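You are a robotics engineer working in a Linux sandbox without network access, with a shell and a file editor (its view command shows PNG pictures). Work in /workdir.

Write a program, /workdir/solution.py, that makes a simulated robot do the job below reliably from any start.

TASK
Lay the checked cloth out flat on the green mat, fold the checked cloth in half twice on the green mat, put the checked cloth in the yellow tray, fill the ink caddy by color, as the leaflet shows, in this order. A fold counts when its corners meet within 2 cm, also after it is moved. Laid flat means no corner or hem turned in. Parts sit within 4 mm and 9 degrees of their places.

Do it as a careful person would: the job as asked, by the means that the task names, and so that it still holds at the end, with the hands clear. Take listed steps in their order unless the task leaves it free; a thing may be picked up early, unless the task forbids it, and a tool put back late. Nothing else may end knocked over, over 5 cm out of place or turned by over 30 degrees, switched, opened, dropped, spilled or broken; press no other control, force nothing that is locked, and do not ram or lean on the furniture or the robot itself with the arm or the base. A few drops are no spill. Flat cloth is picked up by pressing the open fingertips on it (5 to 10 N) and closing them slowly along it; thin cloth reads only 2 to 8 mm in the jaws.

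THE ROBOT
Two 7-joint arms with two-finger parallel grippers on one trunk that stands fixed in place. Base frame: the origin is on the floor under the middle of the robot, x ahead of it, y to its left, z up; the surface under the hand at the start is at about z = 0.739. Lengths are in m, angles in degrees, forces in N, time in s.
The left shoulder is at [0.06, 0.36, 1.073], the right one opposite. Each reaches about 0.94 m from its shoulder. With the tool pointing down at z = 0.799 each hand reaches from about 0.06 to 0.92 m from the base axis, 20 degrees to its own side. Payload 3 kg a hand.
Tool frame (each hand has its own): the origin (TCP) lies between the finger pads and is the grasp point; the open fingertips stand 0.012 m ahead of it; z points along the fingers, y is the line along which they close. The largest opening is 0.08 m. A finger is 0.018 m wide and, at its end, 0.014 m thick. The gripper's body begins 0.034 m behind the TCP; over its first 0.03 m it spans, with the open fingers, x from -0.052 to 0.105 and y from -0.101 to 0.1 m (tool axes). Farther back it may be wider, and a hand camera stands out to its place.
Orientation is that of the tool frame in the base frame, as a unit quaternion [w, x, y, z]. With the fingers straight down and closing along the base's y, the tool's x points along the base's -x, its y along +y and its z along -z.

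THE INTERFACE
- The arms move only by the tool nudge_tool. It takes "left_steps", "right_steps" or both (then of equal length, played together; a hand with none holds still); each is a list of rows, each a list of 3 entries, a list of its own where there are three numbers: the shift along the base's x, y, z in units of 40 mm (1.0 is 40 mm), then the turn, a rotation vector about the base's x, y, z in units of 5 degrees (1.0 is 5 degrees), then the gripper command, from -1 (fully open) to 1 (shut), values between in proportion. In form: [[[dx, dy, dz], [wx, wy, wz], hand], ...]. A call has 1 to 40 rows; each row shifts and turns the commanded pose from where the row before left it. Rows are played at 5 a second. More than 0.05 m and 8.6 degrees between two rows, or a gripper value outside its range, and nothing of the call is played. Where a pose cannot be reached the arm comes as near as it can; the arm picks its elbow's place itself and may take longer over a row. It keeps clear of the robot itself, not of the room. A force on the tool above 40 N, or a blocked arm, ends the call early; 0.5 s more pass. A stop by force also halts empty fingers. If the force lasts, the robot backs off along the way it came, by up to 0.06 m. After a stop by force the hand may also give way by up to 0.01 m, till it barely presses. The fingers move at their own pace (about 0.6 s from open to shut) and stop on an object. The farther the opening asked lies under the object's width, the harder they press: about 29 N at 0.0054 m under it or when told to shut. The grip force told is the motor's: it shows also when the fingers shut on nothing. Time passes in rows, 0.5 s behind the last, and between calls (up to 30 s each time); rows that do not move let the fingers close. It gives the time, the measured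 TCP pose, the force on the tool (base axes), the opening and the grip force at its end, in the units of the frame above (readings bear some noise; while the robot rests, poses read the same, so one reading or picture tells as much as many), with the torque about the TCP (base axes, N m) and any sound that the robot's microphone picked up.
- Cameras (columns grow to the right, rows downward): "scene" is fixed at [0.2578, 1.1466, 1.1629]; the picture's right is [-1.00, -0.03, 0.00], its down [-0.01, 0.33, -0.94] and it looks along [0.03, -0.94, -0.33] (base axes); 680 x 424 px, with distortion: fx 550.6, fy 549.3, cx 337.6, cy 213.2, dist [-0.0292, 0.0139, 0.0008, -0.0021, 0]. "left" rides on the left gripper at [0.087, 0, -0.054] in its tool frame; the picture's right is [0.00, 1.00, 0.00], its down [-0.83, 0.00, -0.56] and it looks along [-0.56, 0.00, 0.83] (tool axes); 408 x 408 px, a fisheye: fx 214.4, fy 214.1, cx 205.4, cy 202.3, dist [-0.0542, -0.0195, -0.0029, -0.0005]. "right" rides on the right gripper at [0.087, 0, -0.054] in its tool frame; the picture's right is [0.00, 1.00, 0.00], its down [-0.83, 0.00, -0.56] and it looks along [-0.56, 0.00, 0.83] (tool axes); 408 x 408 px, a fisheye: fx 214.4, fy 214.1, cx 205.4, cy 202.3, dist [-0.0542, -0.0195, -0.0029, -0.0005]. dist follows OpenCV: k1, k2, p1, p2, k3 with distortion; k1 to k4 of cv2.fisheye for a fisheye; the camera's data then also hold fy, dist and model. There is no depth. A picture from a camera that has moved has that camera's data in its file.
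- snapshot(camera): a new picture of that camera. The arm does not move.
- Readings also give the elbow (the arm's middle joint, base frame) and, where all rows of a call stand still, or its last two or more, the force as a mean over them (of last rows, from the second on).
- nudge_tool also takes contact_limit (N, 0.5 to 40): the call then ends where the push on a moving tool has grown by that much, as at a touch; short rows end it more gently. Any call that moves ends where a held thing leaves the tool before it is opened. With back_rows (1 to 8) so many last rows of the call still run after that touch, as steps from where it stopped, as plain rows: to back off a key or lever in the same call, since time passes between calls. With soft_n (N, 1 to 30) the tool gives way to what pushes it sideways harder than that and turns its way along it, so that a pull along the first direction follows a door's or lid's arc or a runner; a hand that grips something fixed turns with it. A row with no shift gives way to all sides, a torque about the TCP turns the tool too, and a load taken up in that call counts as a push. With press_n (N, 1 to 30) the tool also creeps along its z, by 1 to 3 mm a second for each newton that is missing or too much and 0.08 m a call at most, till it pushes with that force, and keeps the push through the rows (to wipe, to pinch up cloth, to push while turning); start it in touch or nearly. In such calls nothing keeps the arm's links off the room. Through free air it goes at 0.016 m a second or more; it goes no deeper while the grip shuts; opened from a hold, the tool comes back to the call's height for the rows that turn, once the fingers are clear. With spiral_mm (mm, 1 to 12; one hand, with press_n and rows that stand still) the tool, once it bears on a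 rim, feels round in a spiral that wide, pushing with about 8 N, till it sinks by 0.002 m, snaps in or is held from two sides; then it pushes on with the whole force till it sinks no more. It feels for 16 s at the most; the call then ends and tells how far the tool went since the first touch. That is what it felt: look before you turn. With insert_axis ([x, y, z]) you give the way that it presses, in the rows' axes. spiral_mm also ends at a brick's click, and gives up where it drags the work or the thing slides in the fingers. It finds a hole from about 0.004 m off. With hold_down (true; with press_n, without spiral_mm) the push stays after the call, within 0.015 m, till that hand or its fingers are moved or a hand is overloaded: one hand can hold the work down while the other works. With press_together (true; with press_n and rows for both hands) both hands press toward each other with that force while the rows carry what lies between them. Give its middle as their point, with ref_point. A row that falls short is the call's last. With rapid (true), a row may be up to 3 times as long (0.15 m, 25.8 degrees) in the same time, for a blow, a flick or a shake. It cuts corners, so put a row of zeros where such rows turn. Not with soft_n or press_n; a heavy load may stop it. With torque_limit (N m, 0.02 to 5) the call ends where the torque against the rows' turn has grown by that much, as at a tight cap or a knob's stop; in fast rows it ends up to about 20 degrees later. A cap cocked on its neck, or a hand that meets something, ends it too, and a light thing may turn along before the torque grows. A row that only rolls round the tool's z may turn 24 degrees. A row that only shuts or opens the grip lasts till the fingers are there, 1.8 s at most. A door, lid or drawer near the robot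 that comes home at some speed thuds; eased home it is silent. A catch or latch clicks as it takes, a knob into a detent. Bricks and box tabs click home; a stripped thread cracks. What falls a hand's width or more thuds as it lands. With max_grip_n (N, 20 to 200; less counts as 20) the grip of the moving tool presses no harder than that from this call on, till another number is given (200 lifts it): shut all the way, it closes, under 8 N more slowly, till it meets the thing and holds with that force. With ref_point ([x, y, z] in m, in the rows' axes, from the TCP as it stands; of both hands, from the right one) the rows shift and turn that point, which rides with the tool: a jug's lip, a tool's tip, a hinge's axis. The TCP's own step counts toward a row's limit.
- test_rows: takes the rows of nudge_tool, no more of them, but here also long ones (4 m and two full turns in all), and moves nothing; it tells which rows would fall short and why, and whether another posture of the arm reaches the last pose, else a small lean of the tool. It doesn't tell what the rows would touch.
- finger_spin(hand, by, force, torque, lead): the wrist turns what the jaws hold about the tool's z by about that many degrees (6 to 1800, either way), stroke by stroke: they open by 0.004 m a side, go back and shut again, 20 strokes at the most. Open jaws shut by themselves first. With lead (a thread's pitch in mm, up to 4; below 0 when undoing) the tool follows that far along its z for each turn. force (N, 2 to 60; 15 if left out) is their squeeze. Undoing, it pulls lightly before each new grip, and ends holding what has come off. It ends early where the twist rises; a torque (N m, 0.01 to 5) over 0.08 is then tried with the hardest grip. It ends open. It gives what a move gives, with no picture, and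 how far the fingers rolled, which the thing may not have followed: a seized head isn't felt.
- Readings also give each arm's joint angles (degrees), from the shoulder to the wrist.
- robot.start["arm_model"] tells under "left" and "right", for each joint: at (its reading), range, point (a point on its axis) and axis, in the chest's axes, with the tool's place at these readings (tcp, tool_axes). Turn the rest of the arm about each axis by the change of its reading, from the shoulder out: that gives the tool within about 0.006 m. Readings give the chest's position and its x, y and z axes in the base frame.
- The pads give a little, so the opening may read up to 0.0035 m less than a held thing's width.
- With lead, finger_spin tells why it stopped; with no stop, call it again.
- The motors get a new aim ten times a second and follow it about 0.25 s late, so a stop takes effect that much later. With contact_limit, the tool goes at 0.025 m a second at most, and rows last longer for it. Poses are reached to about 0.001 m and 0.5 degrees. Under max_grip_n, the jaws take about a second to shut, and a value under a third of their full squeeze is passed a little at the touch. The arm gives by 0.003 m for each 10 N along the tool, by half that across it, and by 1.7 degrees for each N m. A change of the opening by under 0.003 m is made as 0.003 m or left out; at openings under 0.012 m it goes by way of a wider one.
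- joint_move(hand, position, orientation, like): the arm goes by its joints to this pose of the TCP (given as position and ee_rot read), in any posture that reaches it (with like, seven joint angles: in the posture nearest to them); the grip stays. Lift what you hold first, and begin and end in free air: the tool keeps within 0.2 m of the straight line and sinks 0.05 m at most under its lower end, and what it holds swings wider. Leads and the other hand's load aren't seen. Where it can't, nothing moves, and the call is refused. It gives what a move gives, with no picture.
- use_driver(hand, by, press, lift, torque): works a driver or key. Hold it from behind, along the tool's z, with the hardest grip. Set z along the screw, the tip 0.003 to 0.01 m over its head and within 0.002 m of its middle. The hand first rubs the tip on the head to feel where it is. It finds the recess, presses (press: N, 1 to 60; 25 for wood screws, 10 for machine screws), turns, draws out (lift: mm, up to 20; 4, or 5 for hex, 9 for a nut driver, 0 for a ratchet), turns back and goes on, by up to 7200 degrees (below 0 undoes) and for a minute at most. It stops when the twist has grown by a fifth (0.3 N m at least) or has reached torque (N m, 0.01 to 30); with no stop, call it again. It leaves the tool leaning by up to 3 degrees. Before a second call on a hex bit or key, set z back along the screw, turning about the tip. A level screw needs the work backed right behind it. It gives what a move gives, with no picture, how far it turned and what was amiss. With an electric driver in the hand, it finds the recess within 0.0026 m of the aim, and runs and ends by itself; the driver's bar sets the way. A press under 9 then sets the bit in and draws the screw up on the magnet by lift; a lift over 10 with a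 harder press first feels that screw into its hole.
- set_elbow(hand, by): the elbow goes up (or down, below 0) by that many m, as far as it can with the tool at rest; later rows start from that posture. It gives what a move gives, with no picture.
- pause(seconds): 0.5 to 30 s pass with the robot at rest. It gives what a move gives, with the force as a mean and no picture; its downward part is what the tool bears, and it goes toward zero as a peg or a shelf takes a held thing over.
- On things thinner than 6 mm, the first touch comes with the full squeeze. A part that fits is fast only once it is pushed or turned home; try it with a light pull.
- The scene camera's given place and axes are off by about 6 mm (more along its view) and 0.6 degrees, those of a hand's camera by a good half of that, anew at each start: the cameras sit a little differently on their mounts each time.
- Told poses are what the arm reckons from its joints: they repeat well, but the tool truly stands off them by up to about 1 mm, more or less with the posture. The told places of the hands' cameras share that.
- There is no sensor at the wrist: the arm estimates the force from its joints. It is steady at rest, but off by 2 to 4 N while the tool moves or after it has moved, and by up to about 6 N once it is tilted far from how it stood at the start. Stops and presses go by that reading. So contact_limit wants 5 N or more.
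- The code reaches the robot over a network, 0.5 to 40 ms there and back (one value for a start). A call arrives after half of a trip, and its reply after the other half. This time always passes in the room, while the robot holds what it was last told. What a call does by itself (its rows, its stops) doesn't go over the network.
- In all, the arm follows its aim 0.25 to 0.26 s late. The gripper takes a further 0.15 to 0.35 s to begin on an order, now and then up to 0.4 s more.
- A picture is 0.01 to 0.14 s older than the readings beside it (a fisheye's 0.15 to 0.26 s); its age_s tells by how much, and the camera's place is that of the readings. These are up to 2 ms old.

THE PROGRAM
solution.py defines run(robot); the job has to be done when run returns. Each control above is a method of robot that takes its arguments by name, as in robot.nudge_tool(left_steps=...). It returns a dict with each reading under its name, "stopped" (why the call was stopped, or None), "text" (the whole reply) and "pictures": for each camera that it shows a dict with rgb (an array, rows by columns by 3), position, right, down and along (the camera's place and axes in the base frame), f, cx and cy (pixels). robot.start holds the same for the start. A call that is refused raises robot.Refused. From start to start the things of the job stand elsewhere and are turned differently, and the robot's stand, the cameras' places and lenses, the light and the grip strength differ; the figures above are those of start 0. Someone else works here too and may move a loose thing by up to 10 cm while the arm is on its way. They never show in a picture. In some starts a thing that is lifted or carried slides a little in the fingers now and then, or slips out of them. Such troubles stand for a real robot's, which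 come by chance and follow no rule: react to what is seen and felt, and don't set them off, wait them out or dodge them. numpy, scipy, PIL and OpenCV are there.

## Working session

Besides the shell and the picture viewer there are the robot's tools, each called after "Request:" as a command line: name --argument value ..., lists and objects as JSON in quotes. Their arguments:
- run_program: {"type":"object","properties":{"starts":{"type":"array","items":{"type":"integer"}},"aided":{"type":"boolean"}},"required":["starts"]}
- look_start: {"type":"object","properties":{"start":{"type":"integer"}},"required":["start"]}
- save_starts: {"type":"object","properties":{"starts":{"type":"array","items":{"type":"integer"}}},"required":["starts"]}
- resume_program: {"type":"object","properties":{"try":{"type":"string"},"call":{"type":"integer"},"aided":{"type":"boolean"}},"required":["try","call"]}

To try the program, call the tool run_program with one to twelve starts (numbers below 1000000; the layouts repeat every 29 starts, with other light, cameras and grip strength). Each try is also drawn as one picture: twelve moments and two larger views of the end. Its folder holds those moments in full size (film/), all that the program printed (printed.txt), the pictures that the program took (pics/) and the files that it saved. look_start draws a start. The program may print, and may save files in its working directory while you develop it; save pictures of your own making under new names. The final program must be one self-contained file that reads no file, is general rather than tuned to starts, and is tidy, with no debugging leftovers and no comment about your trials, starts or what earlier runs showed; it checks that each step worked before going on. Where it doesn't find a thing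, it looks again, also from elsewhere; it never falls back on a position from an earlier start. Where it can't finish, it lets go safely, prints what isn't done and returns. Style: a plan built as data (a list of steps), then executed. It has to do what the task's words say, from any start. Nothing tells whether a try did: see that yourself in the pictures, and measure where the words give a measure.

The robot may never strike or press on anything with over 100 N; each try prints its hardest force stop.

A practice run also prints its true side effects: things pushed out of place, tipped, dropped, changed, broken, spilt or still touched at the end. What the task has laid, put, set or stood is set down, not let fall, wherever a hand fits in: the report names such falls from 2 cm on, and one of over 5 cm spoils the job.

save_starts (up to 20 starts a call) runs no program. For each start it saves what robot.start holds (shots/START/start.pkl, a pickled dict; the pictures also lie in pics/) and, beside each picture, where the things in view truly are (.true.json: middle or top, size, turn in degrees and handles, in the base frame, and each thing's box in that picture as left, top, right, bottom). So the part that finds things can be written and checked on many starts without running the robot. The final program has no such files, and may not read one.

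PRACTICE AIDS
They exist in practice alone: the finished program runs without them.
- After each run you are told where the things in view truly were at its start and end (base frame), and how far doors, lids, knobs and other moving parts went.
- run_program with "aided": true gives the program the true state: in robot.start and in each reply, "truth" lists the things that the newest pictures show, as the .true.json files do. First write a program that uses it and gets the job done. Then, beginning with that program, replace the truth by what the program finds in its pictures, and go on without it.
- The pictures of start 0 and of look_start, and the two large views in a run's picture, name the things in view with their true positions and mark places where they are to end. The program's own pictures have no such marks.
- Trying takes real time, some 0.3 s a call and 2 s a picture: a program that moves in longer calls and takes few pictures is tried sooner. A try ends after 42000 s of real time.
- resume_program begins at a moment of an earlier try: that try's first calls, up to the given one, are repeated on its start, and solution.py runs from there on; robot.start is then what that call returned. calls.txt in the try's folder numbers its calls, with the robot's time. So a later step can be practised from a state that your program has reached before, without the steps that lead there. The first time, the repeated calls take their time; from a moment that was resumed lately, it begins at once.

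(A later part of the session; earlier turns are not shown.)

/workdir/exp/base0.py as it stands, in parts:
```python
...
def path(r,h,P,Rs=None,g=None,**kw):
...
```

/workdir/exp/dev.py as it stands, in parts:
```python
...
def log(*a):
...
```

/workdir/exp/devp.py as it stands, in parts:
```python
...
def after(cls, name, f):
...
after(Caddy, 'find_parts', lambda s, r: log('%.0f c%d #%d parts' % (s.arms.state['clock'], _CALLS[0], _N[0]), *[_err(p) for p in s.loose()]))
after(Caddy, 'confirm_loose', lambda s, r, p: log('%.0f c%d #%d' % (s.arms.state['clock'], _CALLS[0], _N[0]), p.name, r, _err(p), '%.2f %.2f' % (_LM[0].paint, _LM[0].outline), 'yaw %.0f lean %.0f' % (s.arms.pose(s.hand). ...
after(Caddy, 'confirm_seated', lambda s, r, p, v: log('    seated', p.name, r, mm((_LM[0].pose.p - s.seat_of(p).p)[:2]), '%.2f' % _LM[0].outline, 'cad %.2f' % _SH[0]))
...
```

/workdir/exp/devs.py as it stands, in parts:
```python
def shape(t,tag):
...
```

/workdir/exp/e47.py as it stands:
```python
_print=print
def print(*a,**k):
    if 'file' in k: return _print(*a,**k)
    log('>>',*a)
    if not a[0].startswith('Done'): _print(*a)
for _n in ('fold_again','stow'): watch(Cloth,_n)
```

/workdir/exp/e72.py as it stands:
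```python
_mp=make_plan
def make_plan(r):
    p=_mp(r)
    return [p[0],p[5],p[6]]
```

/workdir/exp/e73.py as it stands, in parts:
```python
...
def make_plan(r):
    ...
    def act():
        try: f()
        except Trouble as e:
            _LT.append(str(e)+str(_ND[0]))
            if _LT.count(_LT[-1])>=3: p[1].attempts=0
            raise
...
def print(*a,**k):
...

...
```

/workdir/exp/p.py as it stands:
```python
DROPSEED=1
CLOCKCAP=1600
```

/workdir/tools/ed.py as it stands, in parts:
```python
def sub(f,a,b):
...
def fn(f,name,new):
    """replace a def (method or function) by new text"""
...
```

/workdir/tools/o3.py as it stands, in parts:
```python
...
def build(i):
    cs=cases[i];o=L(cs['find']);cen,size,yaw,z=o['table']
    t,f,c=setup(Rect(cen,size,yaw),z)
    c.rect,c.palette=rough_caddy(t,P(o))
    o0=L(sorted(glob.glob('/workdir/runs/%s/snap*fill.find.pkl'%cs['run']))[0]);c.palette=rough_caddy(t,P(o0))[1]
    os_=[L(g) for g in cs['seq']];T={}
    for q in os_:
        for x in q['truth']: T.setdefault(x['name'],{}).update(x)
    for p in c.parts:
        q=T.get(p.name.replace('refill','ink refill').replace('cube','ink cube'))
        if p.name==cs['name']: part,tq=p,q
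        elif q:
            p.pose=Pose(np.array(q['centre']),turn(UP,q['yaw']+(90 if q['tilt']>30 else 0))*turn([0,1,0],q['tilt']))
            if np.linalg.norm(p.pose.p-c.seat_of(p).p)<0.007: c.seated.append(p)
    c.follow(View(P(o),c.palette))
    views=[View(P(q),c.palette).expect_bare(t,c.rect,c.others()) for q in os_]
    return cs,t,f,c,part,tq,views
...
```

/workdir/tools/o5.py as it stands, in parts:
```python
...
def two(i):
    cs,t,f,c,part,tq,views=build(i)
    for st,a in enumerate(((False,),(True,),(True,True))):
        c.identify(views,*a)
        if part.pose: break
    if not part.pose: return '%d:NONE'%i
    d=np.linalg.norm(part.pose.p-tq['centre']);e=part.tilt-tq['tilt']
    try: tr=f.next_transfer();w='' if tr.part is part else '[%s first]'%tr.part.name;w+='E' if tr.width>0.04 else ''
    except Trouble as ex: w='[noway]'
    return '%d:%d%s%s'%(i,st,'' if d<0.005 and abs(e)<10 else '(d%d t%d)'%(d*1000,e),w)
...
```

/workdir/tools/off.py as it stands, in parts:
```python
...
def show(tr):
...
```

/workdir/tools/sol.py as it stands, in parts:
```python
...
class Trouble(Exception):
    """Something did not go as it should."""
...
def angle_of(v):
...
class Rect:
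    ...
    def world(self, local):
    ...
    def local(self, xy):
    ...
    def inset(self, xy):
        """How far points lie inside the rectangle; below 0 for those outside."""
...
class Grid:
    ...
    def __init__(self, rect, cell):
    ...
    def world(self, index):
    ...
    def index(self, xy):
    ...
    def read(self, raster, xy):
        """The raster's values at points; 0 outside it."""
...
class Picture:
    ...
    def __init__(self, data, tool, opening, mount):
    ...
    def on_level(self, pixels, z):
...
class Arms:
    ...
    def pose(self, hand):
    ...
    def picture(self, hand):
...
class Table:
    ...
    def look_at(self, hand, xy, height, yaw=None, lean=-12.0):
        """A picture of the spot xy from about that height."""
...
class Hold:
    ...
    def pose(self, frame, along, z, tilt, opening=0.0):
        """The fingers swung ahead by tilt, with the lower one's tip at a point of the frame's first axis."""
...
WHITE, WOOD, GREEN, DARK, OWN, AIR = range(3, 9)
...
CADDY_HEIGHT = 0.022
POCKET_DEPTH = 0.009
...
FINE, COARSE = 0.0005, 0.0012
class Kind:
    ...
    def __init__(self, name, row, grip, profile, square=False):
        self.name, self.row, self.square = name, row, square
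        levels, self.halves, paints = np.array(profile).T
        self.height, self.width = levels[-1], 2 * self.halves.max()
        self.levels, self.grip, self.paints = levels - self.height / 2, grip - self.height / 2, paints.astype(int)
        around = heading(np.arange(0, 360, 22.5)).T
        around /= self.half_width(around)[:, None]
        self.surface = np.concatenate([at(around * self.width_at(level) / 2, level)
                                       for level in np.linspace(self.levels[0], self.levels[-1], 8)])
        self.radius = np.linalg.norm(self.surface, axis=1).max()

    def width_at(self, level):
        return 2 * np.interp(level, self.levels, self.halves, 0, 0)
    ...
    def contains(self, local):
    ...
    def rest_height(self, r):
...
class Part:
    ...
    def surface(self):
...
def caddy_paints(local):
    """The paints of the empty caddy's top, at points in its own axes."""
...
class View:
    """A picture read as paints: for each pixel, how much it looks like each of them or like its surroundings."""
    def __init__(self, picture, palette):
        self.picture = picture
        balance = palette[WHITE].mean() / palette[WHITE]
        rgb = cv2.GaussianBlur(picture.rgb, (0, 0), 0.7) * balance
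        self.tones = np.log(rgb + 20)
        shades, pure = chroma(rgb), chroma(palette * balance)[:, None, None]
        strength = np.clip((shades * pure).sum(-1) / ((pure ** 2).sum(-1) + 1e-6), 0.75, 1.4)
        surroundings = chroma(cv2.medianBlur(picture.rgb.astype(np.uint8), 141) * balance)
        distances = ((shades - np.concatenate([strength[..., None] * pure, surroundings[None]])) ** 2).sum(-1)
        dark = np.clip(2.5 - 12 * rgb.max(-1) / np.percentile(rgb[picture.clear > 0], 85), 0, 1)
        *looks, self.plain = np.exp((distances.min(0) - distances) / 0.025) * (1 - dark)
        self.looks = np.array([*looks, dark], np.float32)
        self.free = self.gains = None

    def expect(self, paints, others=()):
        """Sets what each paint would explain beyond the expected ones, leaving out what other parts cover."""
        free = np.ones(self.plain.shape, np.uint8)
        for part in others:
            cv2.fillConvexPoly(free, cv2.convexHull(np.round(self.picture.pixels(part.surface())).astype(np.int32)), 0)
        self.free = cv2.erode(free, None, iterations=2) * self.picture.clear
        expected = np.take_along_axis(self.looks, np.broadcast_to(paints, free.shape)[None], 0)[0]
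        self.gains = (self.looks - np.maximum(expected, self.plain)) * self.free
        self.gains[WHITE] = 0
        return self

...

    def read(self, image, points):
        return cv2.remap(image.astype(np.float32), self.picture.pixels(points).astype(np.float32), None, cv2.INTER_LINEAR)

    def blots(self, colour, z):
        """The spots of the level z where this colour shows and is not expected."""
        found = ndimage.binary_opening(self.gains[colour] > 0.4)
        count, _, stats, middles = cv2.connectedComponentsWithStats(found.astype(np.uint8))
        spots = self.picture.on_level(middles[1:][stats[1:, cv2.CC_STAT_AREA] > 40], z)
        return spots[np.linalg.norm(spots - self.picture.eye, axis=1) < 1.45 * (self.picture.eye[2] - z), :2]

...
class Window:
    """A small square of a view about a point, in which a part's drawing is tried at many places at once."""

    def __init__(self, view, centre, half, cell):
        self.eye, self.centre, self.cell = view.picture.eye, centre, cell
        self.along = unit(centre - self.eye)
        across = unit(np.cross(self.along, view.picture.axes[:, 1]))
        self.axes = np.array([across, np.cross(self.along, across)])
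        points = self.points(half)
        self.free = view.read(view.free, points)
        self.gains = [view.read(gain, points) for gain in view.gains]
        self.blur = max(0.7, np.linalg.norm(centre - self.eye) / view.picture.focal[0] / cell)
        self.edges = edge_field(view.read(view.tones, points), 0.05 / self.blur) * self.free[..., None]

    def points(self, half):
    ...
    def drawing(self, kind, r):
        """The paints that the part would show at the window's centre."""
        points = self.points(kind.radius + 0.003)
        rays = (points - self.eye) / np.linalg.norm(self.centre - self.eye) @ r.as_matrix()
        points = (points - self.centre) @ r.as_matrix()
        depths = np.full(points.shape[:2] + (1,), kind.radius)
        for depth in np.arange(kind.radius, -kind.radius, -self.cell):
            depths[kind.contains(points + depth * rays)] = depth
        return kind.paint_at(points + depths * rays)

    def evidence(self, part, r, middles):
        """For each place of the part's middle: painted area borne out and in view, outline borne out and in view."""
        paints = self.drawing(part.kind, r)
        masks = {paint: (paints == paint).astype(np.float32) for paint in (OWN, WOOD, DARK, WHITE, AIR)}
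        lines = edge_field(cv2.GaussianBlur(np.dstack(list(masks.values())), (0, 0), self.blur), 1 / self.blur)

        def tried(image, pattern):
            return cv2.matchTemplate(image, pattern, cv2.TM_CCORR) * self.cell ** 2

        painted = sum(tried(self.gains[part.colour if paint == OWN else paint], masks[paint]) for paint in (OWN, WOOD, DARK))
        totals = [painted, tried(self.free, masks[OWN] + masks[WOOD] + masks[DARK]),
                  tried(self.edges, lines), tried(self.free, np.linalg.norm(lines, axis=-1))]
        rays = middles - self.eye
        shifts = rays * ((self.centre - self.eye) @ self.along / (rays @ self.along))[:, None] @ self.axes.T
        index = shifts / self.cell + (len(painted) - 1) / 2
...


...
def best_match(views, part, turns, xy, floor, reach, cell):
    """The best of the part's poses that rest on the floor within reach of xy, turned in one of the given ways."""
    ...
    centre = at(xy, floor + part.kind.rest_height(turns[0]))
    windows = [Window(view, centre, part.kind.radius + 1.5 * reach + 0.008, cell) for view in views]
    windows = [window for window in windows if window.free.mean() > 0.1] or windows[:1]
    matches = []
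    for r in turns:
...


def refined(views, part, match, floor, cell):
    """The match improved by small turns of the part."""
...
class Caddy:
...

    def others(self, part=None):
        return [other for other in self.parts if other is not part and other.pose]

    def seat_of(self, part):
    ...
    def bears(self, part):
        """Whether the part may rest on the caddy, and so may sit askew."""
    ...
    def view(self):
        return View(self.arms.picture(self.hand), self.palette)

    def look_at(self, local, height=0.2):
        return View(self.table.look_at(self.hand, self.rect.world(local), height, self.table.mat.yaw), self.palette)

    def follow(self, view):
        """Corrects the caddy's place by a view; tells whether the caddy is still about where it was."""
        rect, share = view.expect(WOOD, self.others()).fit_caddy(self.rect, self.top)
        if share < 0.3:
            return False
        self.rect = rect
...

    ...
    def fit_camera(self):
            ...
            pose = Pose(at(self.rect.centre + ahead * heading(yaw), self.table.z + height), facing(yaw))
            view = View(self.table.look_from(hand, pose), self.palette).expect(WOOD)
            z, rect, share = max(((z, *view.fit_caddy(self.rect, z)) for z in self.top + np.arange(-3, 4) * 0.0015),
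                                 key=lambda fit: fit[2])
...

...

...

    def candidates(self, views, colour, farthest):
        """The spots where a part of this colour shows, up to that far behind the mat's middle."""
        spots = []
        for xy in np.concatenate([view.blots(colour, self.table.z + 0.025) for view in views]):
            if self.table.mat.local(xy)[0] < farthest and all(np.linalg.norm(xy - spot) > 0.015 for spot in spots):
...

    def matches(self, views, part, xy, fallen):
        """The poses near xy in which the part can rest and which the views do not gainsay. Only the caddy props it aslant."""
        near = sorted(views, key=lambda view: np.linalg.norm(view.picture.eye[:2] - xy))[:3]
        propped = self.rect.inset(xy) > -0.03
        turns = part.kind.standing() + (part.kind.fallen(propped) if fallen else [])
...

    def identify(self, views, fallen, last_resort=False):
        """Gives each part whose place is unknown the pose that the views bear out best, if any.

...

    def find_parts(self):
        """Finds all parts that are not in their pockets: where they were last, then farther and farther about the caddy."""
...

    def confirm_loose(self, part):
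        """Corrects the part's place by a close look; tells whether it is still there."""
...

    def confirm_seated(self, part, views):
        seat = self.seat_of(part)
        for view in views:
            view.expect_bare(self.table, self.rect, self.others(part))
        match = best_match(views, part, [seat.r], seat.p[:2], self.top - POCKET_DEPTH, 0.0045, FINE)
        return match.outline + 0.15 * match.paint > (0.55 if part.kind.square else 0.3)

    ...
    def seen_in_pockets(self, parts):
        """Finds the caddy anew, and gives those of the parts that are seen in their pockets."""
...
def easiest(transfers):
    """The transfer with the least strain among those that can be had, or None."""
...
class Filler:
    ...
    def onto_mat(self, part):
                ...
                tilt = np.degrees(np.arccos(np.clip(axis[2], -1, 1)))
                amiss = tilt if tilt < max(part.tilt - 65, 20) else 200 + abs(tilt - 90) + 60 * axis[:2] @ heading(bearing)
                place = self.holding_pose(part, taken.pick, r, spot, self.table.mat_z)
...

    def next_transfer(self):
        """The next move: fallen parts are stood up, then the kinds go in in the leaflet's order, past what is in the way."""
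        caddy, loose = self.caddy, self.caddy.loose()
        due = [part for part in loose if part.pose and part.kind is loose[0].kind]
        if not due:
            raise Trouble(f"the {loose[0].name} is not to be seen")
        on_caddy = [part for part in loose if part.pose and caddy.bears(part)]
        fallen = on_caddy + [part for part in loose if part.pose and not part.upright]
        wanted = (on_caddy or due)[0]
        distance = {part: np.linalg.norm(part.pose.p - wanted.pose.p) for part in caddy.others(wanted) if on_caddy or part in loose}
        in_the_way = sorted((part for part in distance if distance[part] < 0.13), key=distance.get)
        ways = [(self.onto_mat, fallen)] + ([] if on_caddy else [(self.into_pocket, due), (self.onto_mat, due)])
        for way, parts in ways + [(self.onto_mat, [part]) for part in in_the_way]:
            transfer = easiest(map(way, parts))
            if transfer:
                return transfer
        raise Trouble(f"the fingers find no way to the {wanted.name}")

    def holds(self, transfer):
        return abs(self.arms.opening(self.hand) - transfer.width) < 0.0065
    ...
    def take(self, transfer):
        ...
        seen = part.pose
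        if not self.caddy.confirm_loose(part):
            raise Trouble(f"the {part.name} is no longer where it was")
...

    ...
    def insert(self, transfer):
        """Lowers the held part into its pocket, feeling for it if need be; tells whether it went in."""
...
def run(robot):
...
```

```bash
cd /workdir && cat src/20_camera.py | sed -n 1,76p | grep -n "rgb\|def \|clear" ; python3 - <<'EOF'
import sys
sys.path.insert(0,'tools')
from ed import *
sub('70','''        self.tones = np.log(rgb + 20)
''','''        self.tones = np.log(rgb + 20, dtype=np.float32)
''')
sub('70','''        *looks, self.plain = np.exp((distances.min(0) - distances) / 0.025) * (1 - dark)
        self.looks = np.array([*looks, dark], np.float32)
        self.free = self.gains = None
''','''        *looks, plain = np.exp((distances.min(0) - distances) / 0.025) * (1 - dark)
        self.looks, self.plain = np.array([*looks, dark], np.float32), plain.astype(np.float32)
        self.free, self.expected = picture.clear, self.plain
''')
s=open('src/70_parts.py').read()
a=s.index('    def expect(self, paints');b=s.index('    def read(self, image')
s=s[:a]+'''    def without(self, others):
        """Leaves out what other parts cover."""
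        free = np.ones(self.plain.shape, np.uint8)
        for part in others:
            cv2.fillConvexPoly(free, cv2.convexHull(np.round(self.picture.pixels(part.surface())).astype(np.int32)), 0)
        self.free = cv2.erode(free, None, iterations=2) * self.picture.clear
        return self

    def expect_bare(self, table, caddy):
        """Notes how well the bare table, the mat and the empty caddy explain each pixel."""
        pixels = np.stack(np.indices(self.plain.shape)[::-1], -1)
        paints = caddy_paints(caddy.local(self.picture.on_level(pixels, table.z + CADDY_HEIGHT)))
        ground = self.picture.on_level(pixels, table.z)
        paints[(paints == WHITE) & (caddy.inset(ground) > 0)] = WOOD
        paints[(paints == WHITE) & (table.mat.inset(ground) > 0)] = GREEN
        self.expected = np.maximum(np.take_along_axis(self.looks, paints[None], 0)[0], self.plain)
        return self

    def gain(self, paint):
        """How much better this paint explains each pixel than what is expected there."""
        return (self.looks[paint] - self.expected) * self.free

'''+s[b:]
s=s.replace('self.gains[colour] > 0.4','self.gain(colour) > 0.4')
s=s.replace('''    def __init__(self, view, centre, half, cell):''','''    def __init__(self, view, colour, centre, half, cell):''')
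s=s.replace('''        self.gains = [view.read(gain, points) for gain in view.gains]''','''        self.gains = {paint: view.read(view.gain(colour if paint == OWN else paint), points) for paint in (OWN, WOOD, DARK)}''')
s=s.replace('''sum(tried(self.gains[part.colour if paint == OWN else paint], masks[paint]) for paint in (OWN, WOOD, DARK))''','''sum(tried(gain, masks[paint]) for paint, gain in self.gains.items())''')
s=s.replace('Window(view, centre,','Window(view, part.colour, centre,')
s=s.replace('''        depths = np.full(points.shape[:2] + (1,), kind.radius)
        for depth in np.arange(kind.radius, -kind.radius, -self.cell):
            depths[kind.contains(points + depth * rays)] = depth
''','''        depths = np.full(points.shape[:2] + (1,), kind.radius)
        extent = r.apply(kind.surface) @ self.along
        for depth in np.arange(extent.max(), extent.min() - self.cell, -self.cell):
            depths[kind.contains(points + depth * rays)] = depth
''')
open('src/70_parts.py','w').write(s)

fn('80','view','''    def view(self, picture=None):
        return View(picture or self.arms.picture(self.hand), self.palette).expect_bare(self.table, self.rect)
''')
fn('80','look_at','''    def look_at(self, local, height=0.2):
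        return self.view(self.table.look_at(self.hand, self.rect.world(local), height, self.table.mat.yaw))

    def nearest(self, views, part, xy):
        """The views that show the spot best, without the other parts."""
        near = sorted(views, key=lambda view: np.linalg.norm(view.picture.eye[:2] - xy[:2]))[:3]
        return [view.without(self.others(part)) for view in near]
''')
sub('80','view.expect(WOOD, self.others()).fit_caddy','view.without(self.others()).fit_caddy')
sub('80','self.palette).expect(WOOD)\n','self.palette)\n')
sub('80','''        near = sorted(views, key=lambda view: np.linalg.norm(view.picture.eye[:2] - xy))[:3]
        propped''','''        near = self.nearest(views, part, xy)
        propped''')
sub('80','view.blots(colour,','view.without(self.others()).blots(colour,')
fn('80','identify','''    def identify(self, views, newest, fallen, last_resort=False):
        """Gives each part whose place is unknown the pose that the views bear out best, where the newest show its colour.

        As a last resort less evidence will do, and the pockets count in which the part's colour would not show.
        """
        least_paint, least_outline = (-0.1, 0.38) if last_resort else (0.15, 0.55 if fallen else 0.48)
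        offers = []
        for part in self.missing():
            spots = self.candidates(newest, part.colour, 0.33 if last_resort else 0.22)
            spots += [self.rect.world(other.pocket) for other in self.loose() if last_resort and other.colour == part.colour]
            offers += [(part, match) for xy in spots for match in self.matches(views, part, xy, fallen)]
        for part, match in sorted(offers, key=lambda offer: -offer[1].outline - (0.15 if last_resort else 1) * offer[1].paint):
            taken = any(np.linalg.norm((other.pose.p - match.pose.p)[:2]) < 0.021 for other in self.others())
            if part.pose is None and not taken and match.paint > least_paint and match.outline > least_outline:
                part.pose = match.pose
''')
fn('80','find_parts','''    def revisit(self):
        """Looks where the loose parts were last, and forgets those that do not stand there. Gives the views."""
        spots = []
        for part in self.loose():
            if part.pose and all(np.linalg.norm(self.rect.local(part.pose.p) - spot) > 0.07 for spot in spots):
                spots += list(self.rect.local(part.pose.p) + [[0.02, 0.045], [0.02, -0.045]])
        views = [self.look_at(local) for local in spots]
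        for part in self.loose():
            if part.pose and not (part.upright and self.confirm_loose(part, views, 0.55)):
                part.pose = None
        return views

    def find_parts(self):
        """Finds all parts that are not in their pockets: where they were last, then farther and farther about the caddy."""
        views = []
        for spots in (None, *self.SEARCH_ROUNDS):
            newest = [self.look_at(local) for local in spots] if spots else self.revisit()
            views += newest
            for fallen in (False, True) if newest else ():
                self.identify(views, newest, fallen)
            if not self.missing():
                return
        self.seen_in_pockets(self.missing())
        views.append(self.look_at((0.1, 0.0), 0.28))
        self.identify(views, views, fallen=True, last_resort=True)
''')
fn('80','confirm_loose','''    def confirm_loose(self, part, views, least_score):
        """Corrects the part's place by the views; tells whether it is still there."""
        views, floor = self.nearest(views, part, part.pose.p), part.pose.p[2] - part.kind.rest_height(part.pose.r)
        match = best_match(views, part, [part.pose.r], part.pose.p[:2], floor, 0.005, COARSE)
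        match = refined(views, part, match, floor, FINE)
        if max(match.score, match.outline) < least_score:
            return False
        part.pose = match.pose
        return True
''')
fn('80','confirm_seated','''    def confirm_seated(self, part, views):
        seat = self.seat_of(part)
        match = best_match(self.nearest(views, part, seat.p), part, [seat.r], seat.p[:2], self.top - POCKET_DEPTH, 0.0045, FINE)
        return match.outline + 0.15 * match.paint > (0.55 if part.kind.square else 0.3)
''')
sub('80','''    def others(self, part=None):''','''    def missing(self):
        return [part for part in self.parts if part.pose is None]

    def others(self, part=None):''')
sub('80','self.caddy.confirm_loose(part):','self.caddy.confirm_loose(part, [self.caddy.view()], 0.42):')
sub('80','amiss = tilt if tilt < max(part.tilt - 65, 20) else','amiss = tilt if tilt < part.kind.steady_tilt else')
sub('70','''        self.radius = np.linalg.norm(self.surface, axis=1).max()
''','''        self.radius = np.linalg.norm(self.surface, axis=1).max()
        self.steady_tilt = 0.9 * angle_of([self.height, self.width])
''')
fn('80','next_transfer','''    def next_transfer(self):
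        """The next move: fallen parts are stood up, then the kinds go in in the leaflet's order, past what is in the way."""
        caddy = self.caddy
        loose = [part for part in caddy.loose() if part.pose]
        if not loose:
            raise Trouble(f"the {caddy.missing()[0].name} is not to be seen")
        due = [part for part in loose if part.kind is loose[0].kind]
        on_caddy = [part for part in loose if caddy.bears(part)]
        fallen = [part for part in loose if part in on_caddy or not part.upright]
        wanted = (on_caddy or due)[0]
        distance = {part: np.linalg.norm(part.pose.p - wanted.pose.p) for part in caddy.others(wanted) if on_caddy or part in loose}
        in_the_way = sorted((part for part in distance if distance[part] < 0.13), key=distance.get)
        ways = [(self.onto_mat, fallen)] + ([] if on_caddy else [(self.into_pocket, due), (self.onto_mat, due)])
        for way, parts in ways + [(self.onto_mat, [part]) for part in in_the_way]:
            transfer = easiest(map(way, parts))
            if transfer:
                return transfer
        raise Trouble(f"the fingers find no way to the {wanted.name}")
''')
s=open('exp/devp.py').read()
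s=s.replace("after(Caddy, 'confirm_loose', lambda s, r, p: log(","after(Caddy, 'confirm_loose', lambda s, r, p, v, k: (k < 0.5 or not r) and log(")
open('exp/devp.py','w').write(s)
s=open('exp/e73.py').read().replace("_LT.count(_LT[-1])>=3","_LT.count(_LT[-1])>=(6 if 'not in the fingers' in str(e) else 3)")
open('exp/e73.py','w').write(s)
s=open('tools/o3.py').read().replace(".expect_bare(t,c.rect,c.others())",".expect_bare(t,c.rect)");open('tools/o3.py','w').write(s)
s=open('tools/o5.py').read().replace("c.identify(views,*a)","c.identify(views,views,*a)");open('tools/o5.py','w').write(s)
EOF
tools/build.sh; cd tools; cat > o6.py <<'EOF'
from o5 import *
import cProfile,pstats,resource
cProfile.run('print(two(36),two(51))','/tmp/prof')
pstats.Stats('/tmp/prof').sort_stats('cumtime').print_stats('sol.py',16)
print(resource.getrusage(0).ru_maxrss/1000,'MB')
EOF
OMP_NUM_THREADS=1 python3 o6.py | cut -c1-130 | sed 's#/workdir/tools/##' | grep -v '^$'
```

```text
12:    def __init__(self, data, tool, opening, mount):
14:        self.rgb = np.asarray(data["rgb"], np.float32)
20:        self.clear = self.unhidden_pixels()
22:    def remount(self, mount):
27:    def pixels(self, points):
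33:    def rays(self, pixels):
39:    def on_level(self, pixels, z):
43:    def unhidden_pixels(self):
45:        clear = np.zeros(self.rgb.shape[:2], np.uint8)
47:        cv2.circle(clear, tuple(np.round(self.middle).astype(int).tolist()), int(radius), 1, -1)
52:            cv2.fillConvexPoly(clear, cv2.convexHull(np.round(corners).astype(np.int32)), 0)
53:        rays = self.rays(np.stack(np.indices(clear.shape)[::-1], -1)) @ self.tool.r.as_matrix()
54:        clear[rays[..., 2] < -self.BODY_SLOPE * rays[..., 0]] = 0
55:        return clear
57:    def colours(self, points):
60:        return (cv2.remap(self.rgb, pixels, None, cv2.INTER_LINEAR, borderMode=cv2.BORDER_REPLICATE),
61:                cv2.remap(self.clear, pixels, None, cv2.INTER_NEAREST) > 0)
64:def plan_view(pictures, grid, z):
66:    rgb = np.zeros(grid.shape + (3,), np.float32)
72:        rgb[distance < best] = colours[distance < best]
74:    return rgb, np.isfinite(best)
36:2 51:2
Mon Jan  4 18:40:15 2027    /tmp/prof
         4603352 function calls (4594958 primitive calls) in 40.632 seconds
   Ordered by: cumulative time
   List reduced from 456 to 109 due to restriction <'sol.py'>
   List reduced from 109 to 16 due to restriction <16>
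   ncalls  tottime  percall  cumtime  percall filename:lineno(function)
        6    0.001    0.000   30.909    5.151 sol.py:1789(identify)
       62    0.003    0.000   30.597    0.494 sol.py:1777(matches)
      113    0.031    0.000   30.496    0.270 sol.py:1621(best_match)
     8842    0.014    0.000   29.306    0.003 sol.py:1630(<genexpr>)
     6599    0.452    0.000   29.292    0.004 sol.py:1591(evidence)
    39594    0.081    0.000   14.107    0.000 sol.py:1597(tried)
     6599    2.562    0.000   11.035    0.002 sol.py:1580(drawing)
   217295    0.616    0.000    7.700    0.000 sol.py:1378(contains)
   223852    4.521    0.000    4.521    0.000 sol.py:1374(half_width)
    26396    0.012    0.000    4.274    0.000 sol.py:1600(<genexpr>)
       54    0.891    0.017    3.441    0.064 sol.py:1499(__init__)
       52    0.017    0.000    3.351    0.064 sol.py:1521(expect_bare)
   217321    0.341    0.000    2.933    0.000 sol.py:1371(width_at)
       24    0.003    0.000    2.714    0.113 sol.py:1637(refined)
      549    1.036    0.002    2.264    0.004 sol.py:1453(caddy_paints)
     6953    0.209    0.000    1.587    0.000 sol.py:1446(edge_field)
458.036 MB
```

```bash
cd /workdir && printf 'DROPSEED=1\nCLOCKCAP=1600\n' > exp/p.py && tools/build.sh exp/dev.py exp/devc.py exp/devp.py exp/e47.py exp/e72.py exp/p.py exp/e73.py
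```

```text
(no output)
```

Request:
run_program --starts '[229,231,239,243,244,245,246,248]' --aided true

```text
start 229: the program ran to its end; ended at 895 s after 716 calls; force stops 0; side effects: none; picture: runs/125_start229/film.png
truly, at the start (base frame, m): checked cloth middle [0.393, 0.458, 0.737], its own corners [[0.274, 0.605, 0.68], [0.306, 0.305, 0.676], [0.548, 0.322, 0.747], [0.519, 0.623, 0.745]], 85% lying open; green mat top [0.545, 0.117, 0.746], turned -84.0 degrees; yellow tray top [0.726, 0.465, 0.748], turned -116.0 degrees; pink ink cube middle [0.457, -0.342, 0.754], turned -34.0 degrees; pink dauber middle [0.512, -0.288, 0.77], turned -55.0 degrees; pink ink refill middle [0.548, -0.207, 0.774], turned -167.0 degrees; yellow ink cube middle [0.426, -0.268, 0.754], turned -28.0 degrees; yellow dauber middle [0.499, -0.142, 0.77], turned -63.0 degrees; yellow ink refill middle [0.551, -0.151, 0.774], turned 86.0 degrees; blue ink cube middle [0.422, -0.158, 0.754], turned 155.0 degrees; blue dauber middle [0.508, -0.227, 0.77], turned -87.0 degrees; blue ink refill middle [0.566, -0.264, 0.774], turned 89.0 degrees; oak ink caddy middle [0.677, -0.196, 0.755], turned -84.0 degrees; ink caddy leaflet middle [0.917, 0.018, 0.876], turned -92.0 degrees; yellow tray middle [0.726, 0.465, 0.758], turned -116.0 degrees
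truly, at the end (base frame, m): checked cloth middle [0.393, 0.458, 0.737], its own corners [[0.274, 0.605, 0.68], [0.306, 0.305, 0.676], [0.548, 0.322, 0.747], [0.519, 0.623, 0.745]], 85% lying open; green mat top [0.545, 0.117, 0.746], turned -84.0 degrees; yellow tray top [0.726, 0.465, 0.748], turned -116.0 degrees; pink ink cube middle [0.621, -0.148, 0.767], turned 6.0 degrees; pink dauber middle [0.675, -0.141, 0.783], turned 119.0 degrees; pink ink refill middle [0.725, -0.136, 0.787], turned -166.0 degrees; yellow ink cube middle [0.626, -0.2, 0.767], turned 6.0 degrees; yellow dauber middle [0.681, -0.196, 0.783], turned -36.0 degrees; yellow ink refill middle [0.731, -0.19, 0.787], turned 87.0 degrees; blue ink cube middle [0.632, -0.255, 0.767], turned -174.0 degrees; blue dauber middle [0.688, -0.25, 0.783], turned -42.0 degrees; blue ink refill middle [0.736, -0.245, 0.787], turned 141.0 degrees; folded blue baby t-shirt middle [0.477, 0.707, 0.772]; folded blue baby t-shirt middle [0.472, 0.701, 0.753]; oak ink caddy middle [0.677, -0.196, 0.755], turned -84.0 degrees; yellow tray middle [0.726, 0.465, 0.758], turned -116.0 degrees

start 231: the program ran to its end; ended at 642 s after 484 calls; force stops 0; side effects: none; picture: runs/125_start231/film.png
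truly, at the start (base frame, m): checked cloth middle [0.561, 0.33, 0.733], its own corners [[0.45, 0.495, 0.686], [0.463, 0.194, 0.663], [0.694, 0.171, 0.742], [0.709, 0.473, 0.74]], 86% lying open; green mat top [0.681, -0.002, 0.741], turned -89.0 degrees; yellow tray top [0.885, 0.338, 0.743], turned -117.0 degrees; pink ink cube middle [0.545, -0.325, 0.75], turned 58.0 degrees; pink dauber middle [0.663, -0.229, 0.765], turned 109.0 degrees; pink ink refill middle [0.644, -0.383, 0.769], turned -14.0 degrees; yellow ink cube middle [0.53, -0.384, 0.75], turned -159.0 degrees; yellow dauber middle [0.637, -0.281, 0.765], turned -81.0 degrees; yellow ink refill middle [0.645, -0.325, 0.769], turned -84.0 degrees; blue ink cube middle [0.546, -0.264, 0.75], turned -85.0 degrees; blue dauber middle [0.602, -0.33, 0.765], turned -84.0 degrees; blue ink refill middle [0.671, -0.447, 0.769], turned 120.0 degrees; oak ink caddy middle [0.785, -0.325, 0.75], turned -89.0 degrees; folded blue baby t-shirt middle [0.664, 0.592, 0.768]; folded blue baby t-shirt middle [0.659, 0.586, 0.749]; yellow tray middle [0.885, 0.338, 0.753], turned -117.0 degrees
truly, at the end (base frame, m): checked cloth middle [0.561, 0.33, 0.733], its own corners [[0.45, 0.495, 0.686], [0.463, 0.194, 0.663], [0.694, 0.171, 0.742], [0.709, 0.473, 0.74]], 86% lying open; green mat top [0.681, -0.002, 0.741], turned -89.0 degrees; yellow tray top [0.885, 0.338, 0.743], turned -117.0 degrees; pink ink cube middle [0.733, -0.27, 0.763], turned 1.0 degrees; pink dauber middle [0.789, -0.27, 0.778], turned 93.0 degrees; pink ink refill middle [0.839, -0.268, 0.782], turned -33.0 degrees; yellow ink cube middle [0.735, -0.324, 0.763], turned -178.0 degrees; yellow dauber middle [0.789, -0.324, 0.778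], turned -36.0 degrees; yellow ink refill middle [0.84, -0.322, 0.782], turned -25.0 degrees; blue ink cube middle [0.735, -0.379, 0.763], turned -89.0 degrees; blue dauber middle [0.79, -0.377, 0.778], turned -84.0 degrees; blue ink refill middle [0.841, -0.376, 0.782], turned 14.0 degrees; folded blue baby t-shirt middle [0.664, 0.592, 0.768]; folded blue baby t-shirt middle [0.659, 0.586, 0.749]

start 239: the program ran to its end; ended at 803 s after 609 calls; force stops 0; side effects: none; picture: runs/125_start239/film.png
truly, at the start (base frame, m): checked cloth middle [0.627, 0.322, 0.735], its own corners [[0.534, 0.498, 0.689], [0.515, 0.198, 0.665], [0.743, 0.15, 0.744], [0.79, 0.449, 0.742]], 86% lying open; green mat top [0.715, -0.021, 0.743], turned -94.0 degrees; yellow tray top [0.883, 0.296, 0.745], turned -95.0 degrees; pink ink cube middle [0.62, -0.446, 0.752], turned -3.0 degrees; pink dauber middle [0.556, -0.294, 0.767], turned -155.0 degrees; pink ink refill middle [0.558, -0.361, 0.771], turned -154.0 degrees; yellow ink cube middle [0.538, -0.417, 0.752], turned -50.0 degrees; yellow dauber middle [0.646, -0.24, 0.767], turned 27.0 degrees; yellow ink refill middle [0.625, -0.372, 0.771], turned -96.0 degrees; blue ink cube middle [0.67, -0.396, 0.752], turned -172.0 degrees; blue dauber middle [0.661, -0.32, 0.767], turned 61.0 degrees; blue ink refill middle [0.673, -0.448, 0.771], turned -91.0 degrees; oak ink caddy middle [0.787, -0.352, 0.752], turned -94.0 degrees
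truly, at the end (base frame, m): checked cloth middle [0.627, 0.322, 0.735], its own corners [[0.534, 0.498, 0.689], [0.515, 0.198, 0.665], [0.743, 0.15, 0.744], [0.79, 0.449, 0.742]], 86% lying open; green mat top [0.715, -0.021, 0.743], turned -94.0 degrees; yellow tray top [0.883, 0.296, 0.745], turned -95.0 degrees; pink ink cube middle [0.738, -0.296, 0.765], turned -6.0 degrees; pink dauber middle [0.793, -0.299, 0.78], turned 67.0 degrees; pink ink refill middle [0.843, -0.303, 0.784], turned 175.0 degrees; yellow ink cube middle [0.734, -0.349, 0.765], turned -95.0 degrees; yellow dauber middle [0.789, -0.355, 0.78], turned -18.0 degrees; yellow ink refill middle [0.837, -0.358, 0.784], turned -68.0 degrees; blue ink cube middle [0.73, -0.404, 0.765], turned 176.0 degrees; blue dauber middle [0.784, -0.408, 0.78], turned 61.0 degrees; blue ink refill middle [0.834, -0.411, 0.784], turned -151.0 degrees

start 243: the program ran to its end; ended at 1323 s after 984 calls; force stops 0; side effects: none; picture: runs/125_start243/film.png
truly, at the start (base frame, m): checked cloth middle [0.451, 0.392, 0.727], its own corners [[0.341, 0.535, 0.66], [0.342, 0.234, 0.686], [0.607, 0.255, 0.735], [0.579, 0.556, 0.733]], 90% lying open; green mat top [0.561, 0.062, 0.734], turned -90.0 degrees; yellow tray top [0.708, 0.434, 0.736], turned -95.0 degrees; pink ink cube middle [0.409, -0.253, 0.742], turned -110.0 degrees; pink dauber middle [0.539, -0.321, 0.758], turned -89.0 degrees; pink ink refill middle [0.546, -0.223, 0.762], turned -165.0 degrees; yellow ink cube middle [0.428, -0.386, 0.742], turned -45.0 degrees; yellow dauber middle [0.524, -0.156, 0.759], turned 158.0 degrees; yellow ink refill middle [0.519, -0.278, 0.762], turned -167.0 degrees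; blue ink cube middle [0.468, -0.154, 0.744], turned -49.0 degrees; blue dauber middle [0.49, -0.22, 0.758], turned -7.0 degrees; blue ink refill middle [0.426, -0.324, 0.762], turned 34.0 degrees; oak ink caddy middle [0.658, -0.263, 0.743], turned -90.0 degrees; yellow tray middle [0.708, 0.434, 0.746], turned -95.0 degrees; folded blue baby t-shirt middle [0.557, 0.657, 0.761]; folded blue baby t-shirt middle [0.551, 0.65, 0.741]
truly, at the end (base frame, m): checked cloth middle [0.451, 0.392, 0.727], its own corners [[0.341, 0.535, 0.66], [0.342, 0.234, 0.686], [0.607, 0.255, 0.735], [0.579, 0.556, 0.733]], 90% lying open; green mat top [0.561, 0.062, 0.734], turned -90.0 degrees; yellow tray top [0.708, 0.434, 0.736], turned -95.0 degrees; pink ink cube middle [0.492, -0.058, 0.744], turned -146.0 degrees; pink dauber middle [0.659, -0.208, 0.771], turned -89.0 degrees; pink ink refill middle [0.709, -0.208, 0.775], turned 177.0 degrees; yellow ink cube middle [0.47, 0.103, 0.744], turned -103.0 degrees; yellow dauber middle [0.657, -0.263, 0.771], turned -158.0 degrees; yellow ink refill middle [0.707, -0.263, 0.775], turned -136.0 degrees; blue ink cube middle [0.602, -0.317, 0.755], turned -90.0 degrees; blue dauber middle [0.658, -0.317, 0.771], turned -6.0 degrees; blue ink refill middle [0.708, -0.317, 0.775], turned -86.0 degrees; folded blue baby t-shirt middle [0.557, 0.657, 0.761]; folded blue baby t-shirt middle [0.551, 0.65, 0.741]; oak ink caddy middle [0.654, -0.263, 0.743], turned -90.0 degrees; yellow tray middle [0.708, 0.434, 0.746], turned -95.0 degrees
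Not done: fill the ink caddy by colour

start 244: the program ran to its end; ended at 986 s after 737 calls; force stops 0; side effects: none; picture: runs/125_start244/film.png
truly, at the start (base frame, m): checked cloth middle [0.441, 0.434, 0.738], its own corners [[0.344, 0.607, 0.689], [0.335, 0.307, 0.666], [0.561, 0.266, 0.747], [0.599, 0.566, 0.745]], 85% lying open; green mat top [0.54, 0.103, 0.746], turned -93.0 degrees; yellow tray top [0.745, 0.434, 0.748], turned -125.0 degrees; pink ink cube middle [0.365, -0.214, 0.755], turned -97.0 degrees; pink dauber middle [0.48, -0.213, 0.77], turned -18.0 degrees; pink ink refill middle [0.495, -0.146, 0.774], turned 96.0 degrees; yellow ink cube middle [0.341, -0.272, 0.755], turned -107.0 degrees; yellow dauber middle [0.435, -0.129, 0.77], turned -92.0 degrees; yellow ink refill middle [0.409, -0.271, 0.774], turned 94.0 degrees; blue ink cube middle [0.375, -0.139, 0.755], turned 29.0 degrees; blue dauber middle [0.415, -0.317, 0.77], turned 17.0 degrees; blue ink refill middle [0.471, -0.263, 0.774], turned -155.0 degrees; oak ink caddy middle [0.622, -0.226, 0.755], turned -93.0 degrees; ink caddy leaflet middle [0.878, 0.007, 0.877], turned -106.0 degrees; yellow tray middle [0.745, 0.434, 0.758], turned -125.0 degrees
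truly, at the end (base frame, m): checked cloth middle [0.441, 0.434, 0.738], its own corners [[0.344, 0.607, 0.689], [0.335, 0.307, 0.666], [0.561, 0.266, 0.747], [0.599, 0.566, 0.745]], 85% lying open; green mat top [0.54, 0.103, 0.746], turned -93.0 degrees; yellow tray top [0.745, 0.434, 0.748], turned -125.0 degrees; pink ink cube middle [0.569, -0.167, 0.768], turned 177.0 degrees; pink dauber middle [0.625, -0.171, 0.783], turned -20.0 degrees; pink ink refill middle [0.673, -0.172, 0.787], turned 96.0 degrees; yellow ink cube middle [0.566, -0.222, 0.768], turned 178.0 degrees; yellow dauber middle [0.621, -0.224, 0.783], turned 163.0 degrees; yellow ink refill middle [0.671, -0.226, 0.787], turned 92.0 degrees; blue ink cube middle [0.566, -0.276, 0.768], turned -2.0 degrees; blue dauber middle [0.621, -0.279, 0.783], turned 17.0 degrees; blue ink refill middle [0.671, -0.28, 0.787], turned 161.0 degrees; folded blue baby t-shirt middle [0.564, 0.697, 0.773]; folded blue baby t-shirt middle [0.558, 0.691, 0.754]; oak ink caddy middle [0.618, -0.224, 0.755], turned -92.0 degrees

start 245: the program ran to its end; ended at 962 s after 744 calls; force stops 1, the hardest at 40 N; side effects: none; picture: runs/125_start245/film.png
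truly, at the start (base frame, m): checked cloth middle [0.529, 0.363, 0.742], its own corners [[0.438, 0.513, 0.67], [0.405, 0.214, 0.702], [0.671, 0.213, 0.748], [0.668, 0.512, 0.758]], 88% lying open; green mat top [0.602, 0.009, 0.749], turned -96.0 degrees; yellow tray top [0.83, 0.32, 0.751], turned -108.0 degrees; pink ink cube middle [0.415, -0.305, 0.758], turned -96.0 degrees; pink dauber middle [0.543, -0.331, 0.773], turned 84.0 degrees; pink ink refill middle [0.441, -0.215, 0.777], turned 162.0 degrees; yellow ink cube middle [0.399, -0.374, 0.758], turned -85.0 degrees; yellow dauber middle [0.48, -0.275, 0.773], turned -88.0 degrees; yellow ink refill middle [0.526, -0.389, 0.777], turned -98.0 degrees; blue ink cube middle [0.549, -0.235, 0.758], turned -131.0 degrees; blue dauber middle [0.466, -0.35, 0.773], turned 99.0 degrees; blue ink refill middle [0.542, -0.285, 0.777], turned -94.0 degrees; oak ink caddy middle [0.664, -0.325, 0.758], turned -96.0 degrees; ink caddy leaflet middle [0.946, -0.108, 0.88], turned -110.0 degrees
truly, at the end (base frame, m): checked cloth middle [0.529, 0.363, 0.742], its own corners [[0.438, 0.513, 0.67], [0.405, 0.214, 0.702], [0.671, 0.213, 0.748], [0.668, 0.512, 0.758]], 88% lying open; green mat top [0.602, 0.009, 0.749], turned -96.0 degrees; yellow tray top [0.83, 0.32, 0.751], turned -108.0 degrees; pink ink cube middle [0.617, -0.264, 0.771], turned -98.0 degrees; pink dauber middle [0.671, -0.27, 0.786], turned 83.0 degrees; pink ink refill middle [0.721, -0.278, 0.79], turned -154.0 degrees; yellow ink cube middle [0.609, -0.318, 0.771], turned -98.0 degrees; yellow dauber middle [0.665, -0.326, 0.786], turned -43.0 degrees; yellow ink refill middle [0.714, -0.33, 0.79], turned 66.0 degrees; blue ink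 cube middle [0.603, -0.371, 0.771], turned -97.0 degrees; blue dauber middle [0.657, -0.377, 0.786], turned 21.0 degrees; blue ink refill middle [0.707, -0.384, 0.79], turned -74.0 degrees; oak ink caddy middle [0.661, -0.324, 0.758], turned -97.0 degrees; folded blue baby t-shirt middle [0.663, 0.6, 0.776]; folded blue baby t-shirt middle [0.657, 0.595, 0.757]

start 246: the program ran to its end; ended at 1202 s after 945 calls; force stops 0; side effects: none; picture: runs/125_start246/film.png
truly, at the start (base frame, m): checked cloth middle [0.408, 0.373, 0.73], its own corners [[0.294, 0.525, 0.675], [0.321, 0.226, 0.662], [0.559, 0.232, 0.739], [0.538, 0.534, 0.737]], 84% lying open; green mat top [0.558, 0.054, 0.738], turned -84.0 degrees; yellow tray top [0.666, 0.4, 0.74], turned -87.0 degrees; pink ink cube middle [0.438, -0.246, 0.747], turned -77.0 degrees; pink dauber middle [0.557, -0.199, 0.762], turned 98.0 degrees; pink ink refill middle [0.55, -0.361, 0.766], turned 157.0 degrees; yellow ink cube middle [0.432, -0.357, 0.747], turned -80.0 degrees; yellow dauber middle [0.572, -0.287, 0.762], turned -89.0 degrees; yellow ink refill middle [0.436, -0.401, 0.766], turned -91.0 degrees; blue ink cube middle [0.42, -0.179, 0.748], turned -148.0 degrees; blue dauber middle [0.51, -0.298, 0.762], turned 132.0 degrees; blue ink refill middle [0.488, -0.225, 0.766], turned -138.0 degrees; yellow tray middle [0.666, 0.4, 0.75], turned -87.0 degrees; oak ink caddy middle [0.69, -0.258, 0.747], turned -84.0 degrees; ink caddy leaflet middle [0.919, 0.062, 0.869], turned -83.0 degrees
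truly, at the end (base frame, m): checked cloth middle [0.408, 0.373, 0.73], its own corners [[0.294, 0.525, 0.675], [0.321, 0.226, 0.662], [0.559, 0.232, 0.739], [0.538, 0.534, 0.737]], 84% lying open; green mat top [0.558, 0.054, 0.738], turned -84.0 degrees; yellow tray top [0.666, 0.4, 0.74], turned -87.0 degrees; pink ink cube middle [0.438, -0.246, 0.747], turned -77.0 degrees; pink dauber middle [0.693, -0.204, 0.775], turned 29.0 degrees; pink ink refill middle [0.742, -0.197, 0.779], turned 144.0 degrees; yellow ink cube middle [0.647, -0.267, 0.76], turned -82.0 degrees; yellow dauber middle [0.701, -0.257, 0.775], turned -133.0 degrees; yellow ink refill middle [0.75, -0.251, 0.779], turned 69.0 degrees; blue ink cube middle [0.653, -0.32, 0.76], turned -82.0 degrees; blue dauber middle [0.708, -0.311, 0.775], turned -97.0 degrees; blue ink refill middle [0.758, -0.305, 0.779], turned -135.0 degrees; folded blue baby t-shirt middle [0.489, 0.644, 0.765]; folded blue baby t-shirt middle [0.484, 0.638, 0.746]; yellow tray middle [0.666, 0.4, 0.75], turned -87.0 degrees; oak ink caddy middle [0.696, -0.259, 0.747], turned -82.0 degrees
Not done: fill the ink caddy by colour

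start 248: the program ran to its end; ended at 907 s after 631 calls; force stops 0; side effects: none; picture: runs/125_start248/film.png
truly, at the start (base frame, m): checked cloth middle [0.544, 0.34, 0.742], its own corners [[0.427, 0.5, 0.698], [0.422, 0.198, 0.694], [0.685, 0.189, 0.748], [0.691, 0.487, 0.746]], 91% lying open; green mat top [0.641, 0.022, 0.747], turned -91.0 degrees; yellow tray top [0.793, 0.361, 0.749], turned -100.0 degrees; pink ink cube middle [0.46, -0.316, 0.755], turned -26.0 degrees; pink dauber middle [0.536, -0.378, 0.771], turned -89.0 degrees; pink ink refill middle [0.459, -0.262, 0.775], turned 24.0 degrees; yellow ink cube middle [0.475, -0.379, 0.755], turned -24.0 degrees; yellow dauber middle [0.6, -0.201, 0.771], turned -131.0 degrees; yellow ink refill middle [0.609, -0.274, 0.775], turned 45.0 degrees; blue ink cube middle [0.521, -0.225, 0.755], turned 1.0 degrees; blue dauber middle [0.549, -0.311, 0.771], turned -103.0 degrees; blue ink refill middle [0.595, -0.372, 0.775], turned 163.0 degrees; oak ink caddy middle [0.734, -0.304, 0.756], turned -91.0 degrees; yellow tray middle [0.793, 0.361, 0.759], turned -100.0 degrees
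truly, at the end (base frame, m): checked cloth middle [0.544, 0.34, 0.742], its own corners [[0.427, 0.5, 0.698], [0.422, 0.198, 0.694], [0.685, 0.189, 0.748], [0.691, 0.487, 0.746]], 91% lying open; green mat top [0.641, 0.022, 0.747], turned -91.0 degrees; yellow tray top [0.793, 0.361, 0.749], turned -100.0 degrees; pink ink cube middle [0.685, -0.254, 0.768], turned -1.0 degrees; pink dauber middle [0.742, -0.254, 0.784], turned -92.0 degrees; pink ink refill middle [0.792, -0.256, 0.788], turned -16.0 degrees; yellow ink cube middle [0.684, -0.307, 0.768], turned -1.0 degrees; yellow dauber middle [0.741, -0.308, 0.784], turned -87.0 degrees; yellow ink refill middle [0.789, -0.309, 0.788], turned 44.0 degrees; blue ink cube middle [0.685, -0.36, 0.768], turned -1.0 degrees; blue dauber middle [0.739, -0.363, 0.784], turned 97.0 degrees; blue ink refill middle [0.788, -0.363, 0.788], turned 117.0 degrees; folded blue baby t-shirt middle [0.644, 0.616, 0.774]; folded blue baby t-shirt middle [0.639, 0.61, 0.754]
```

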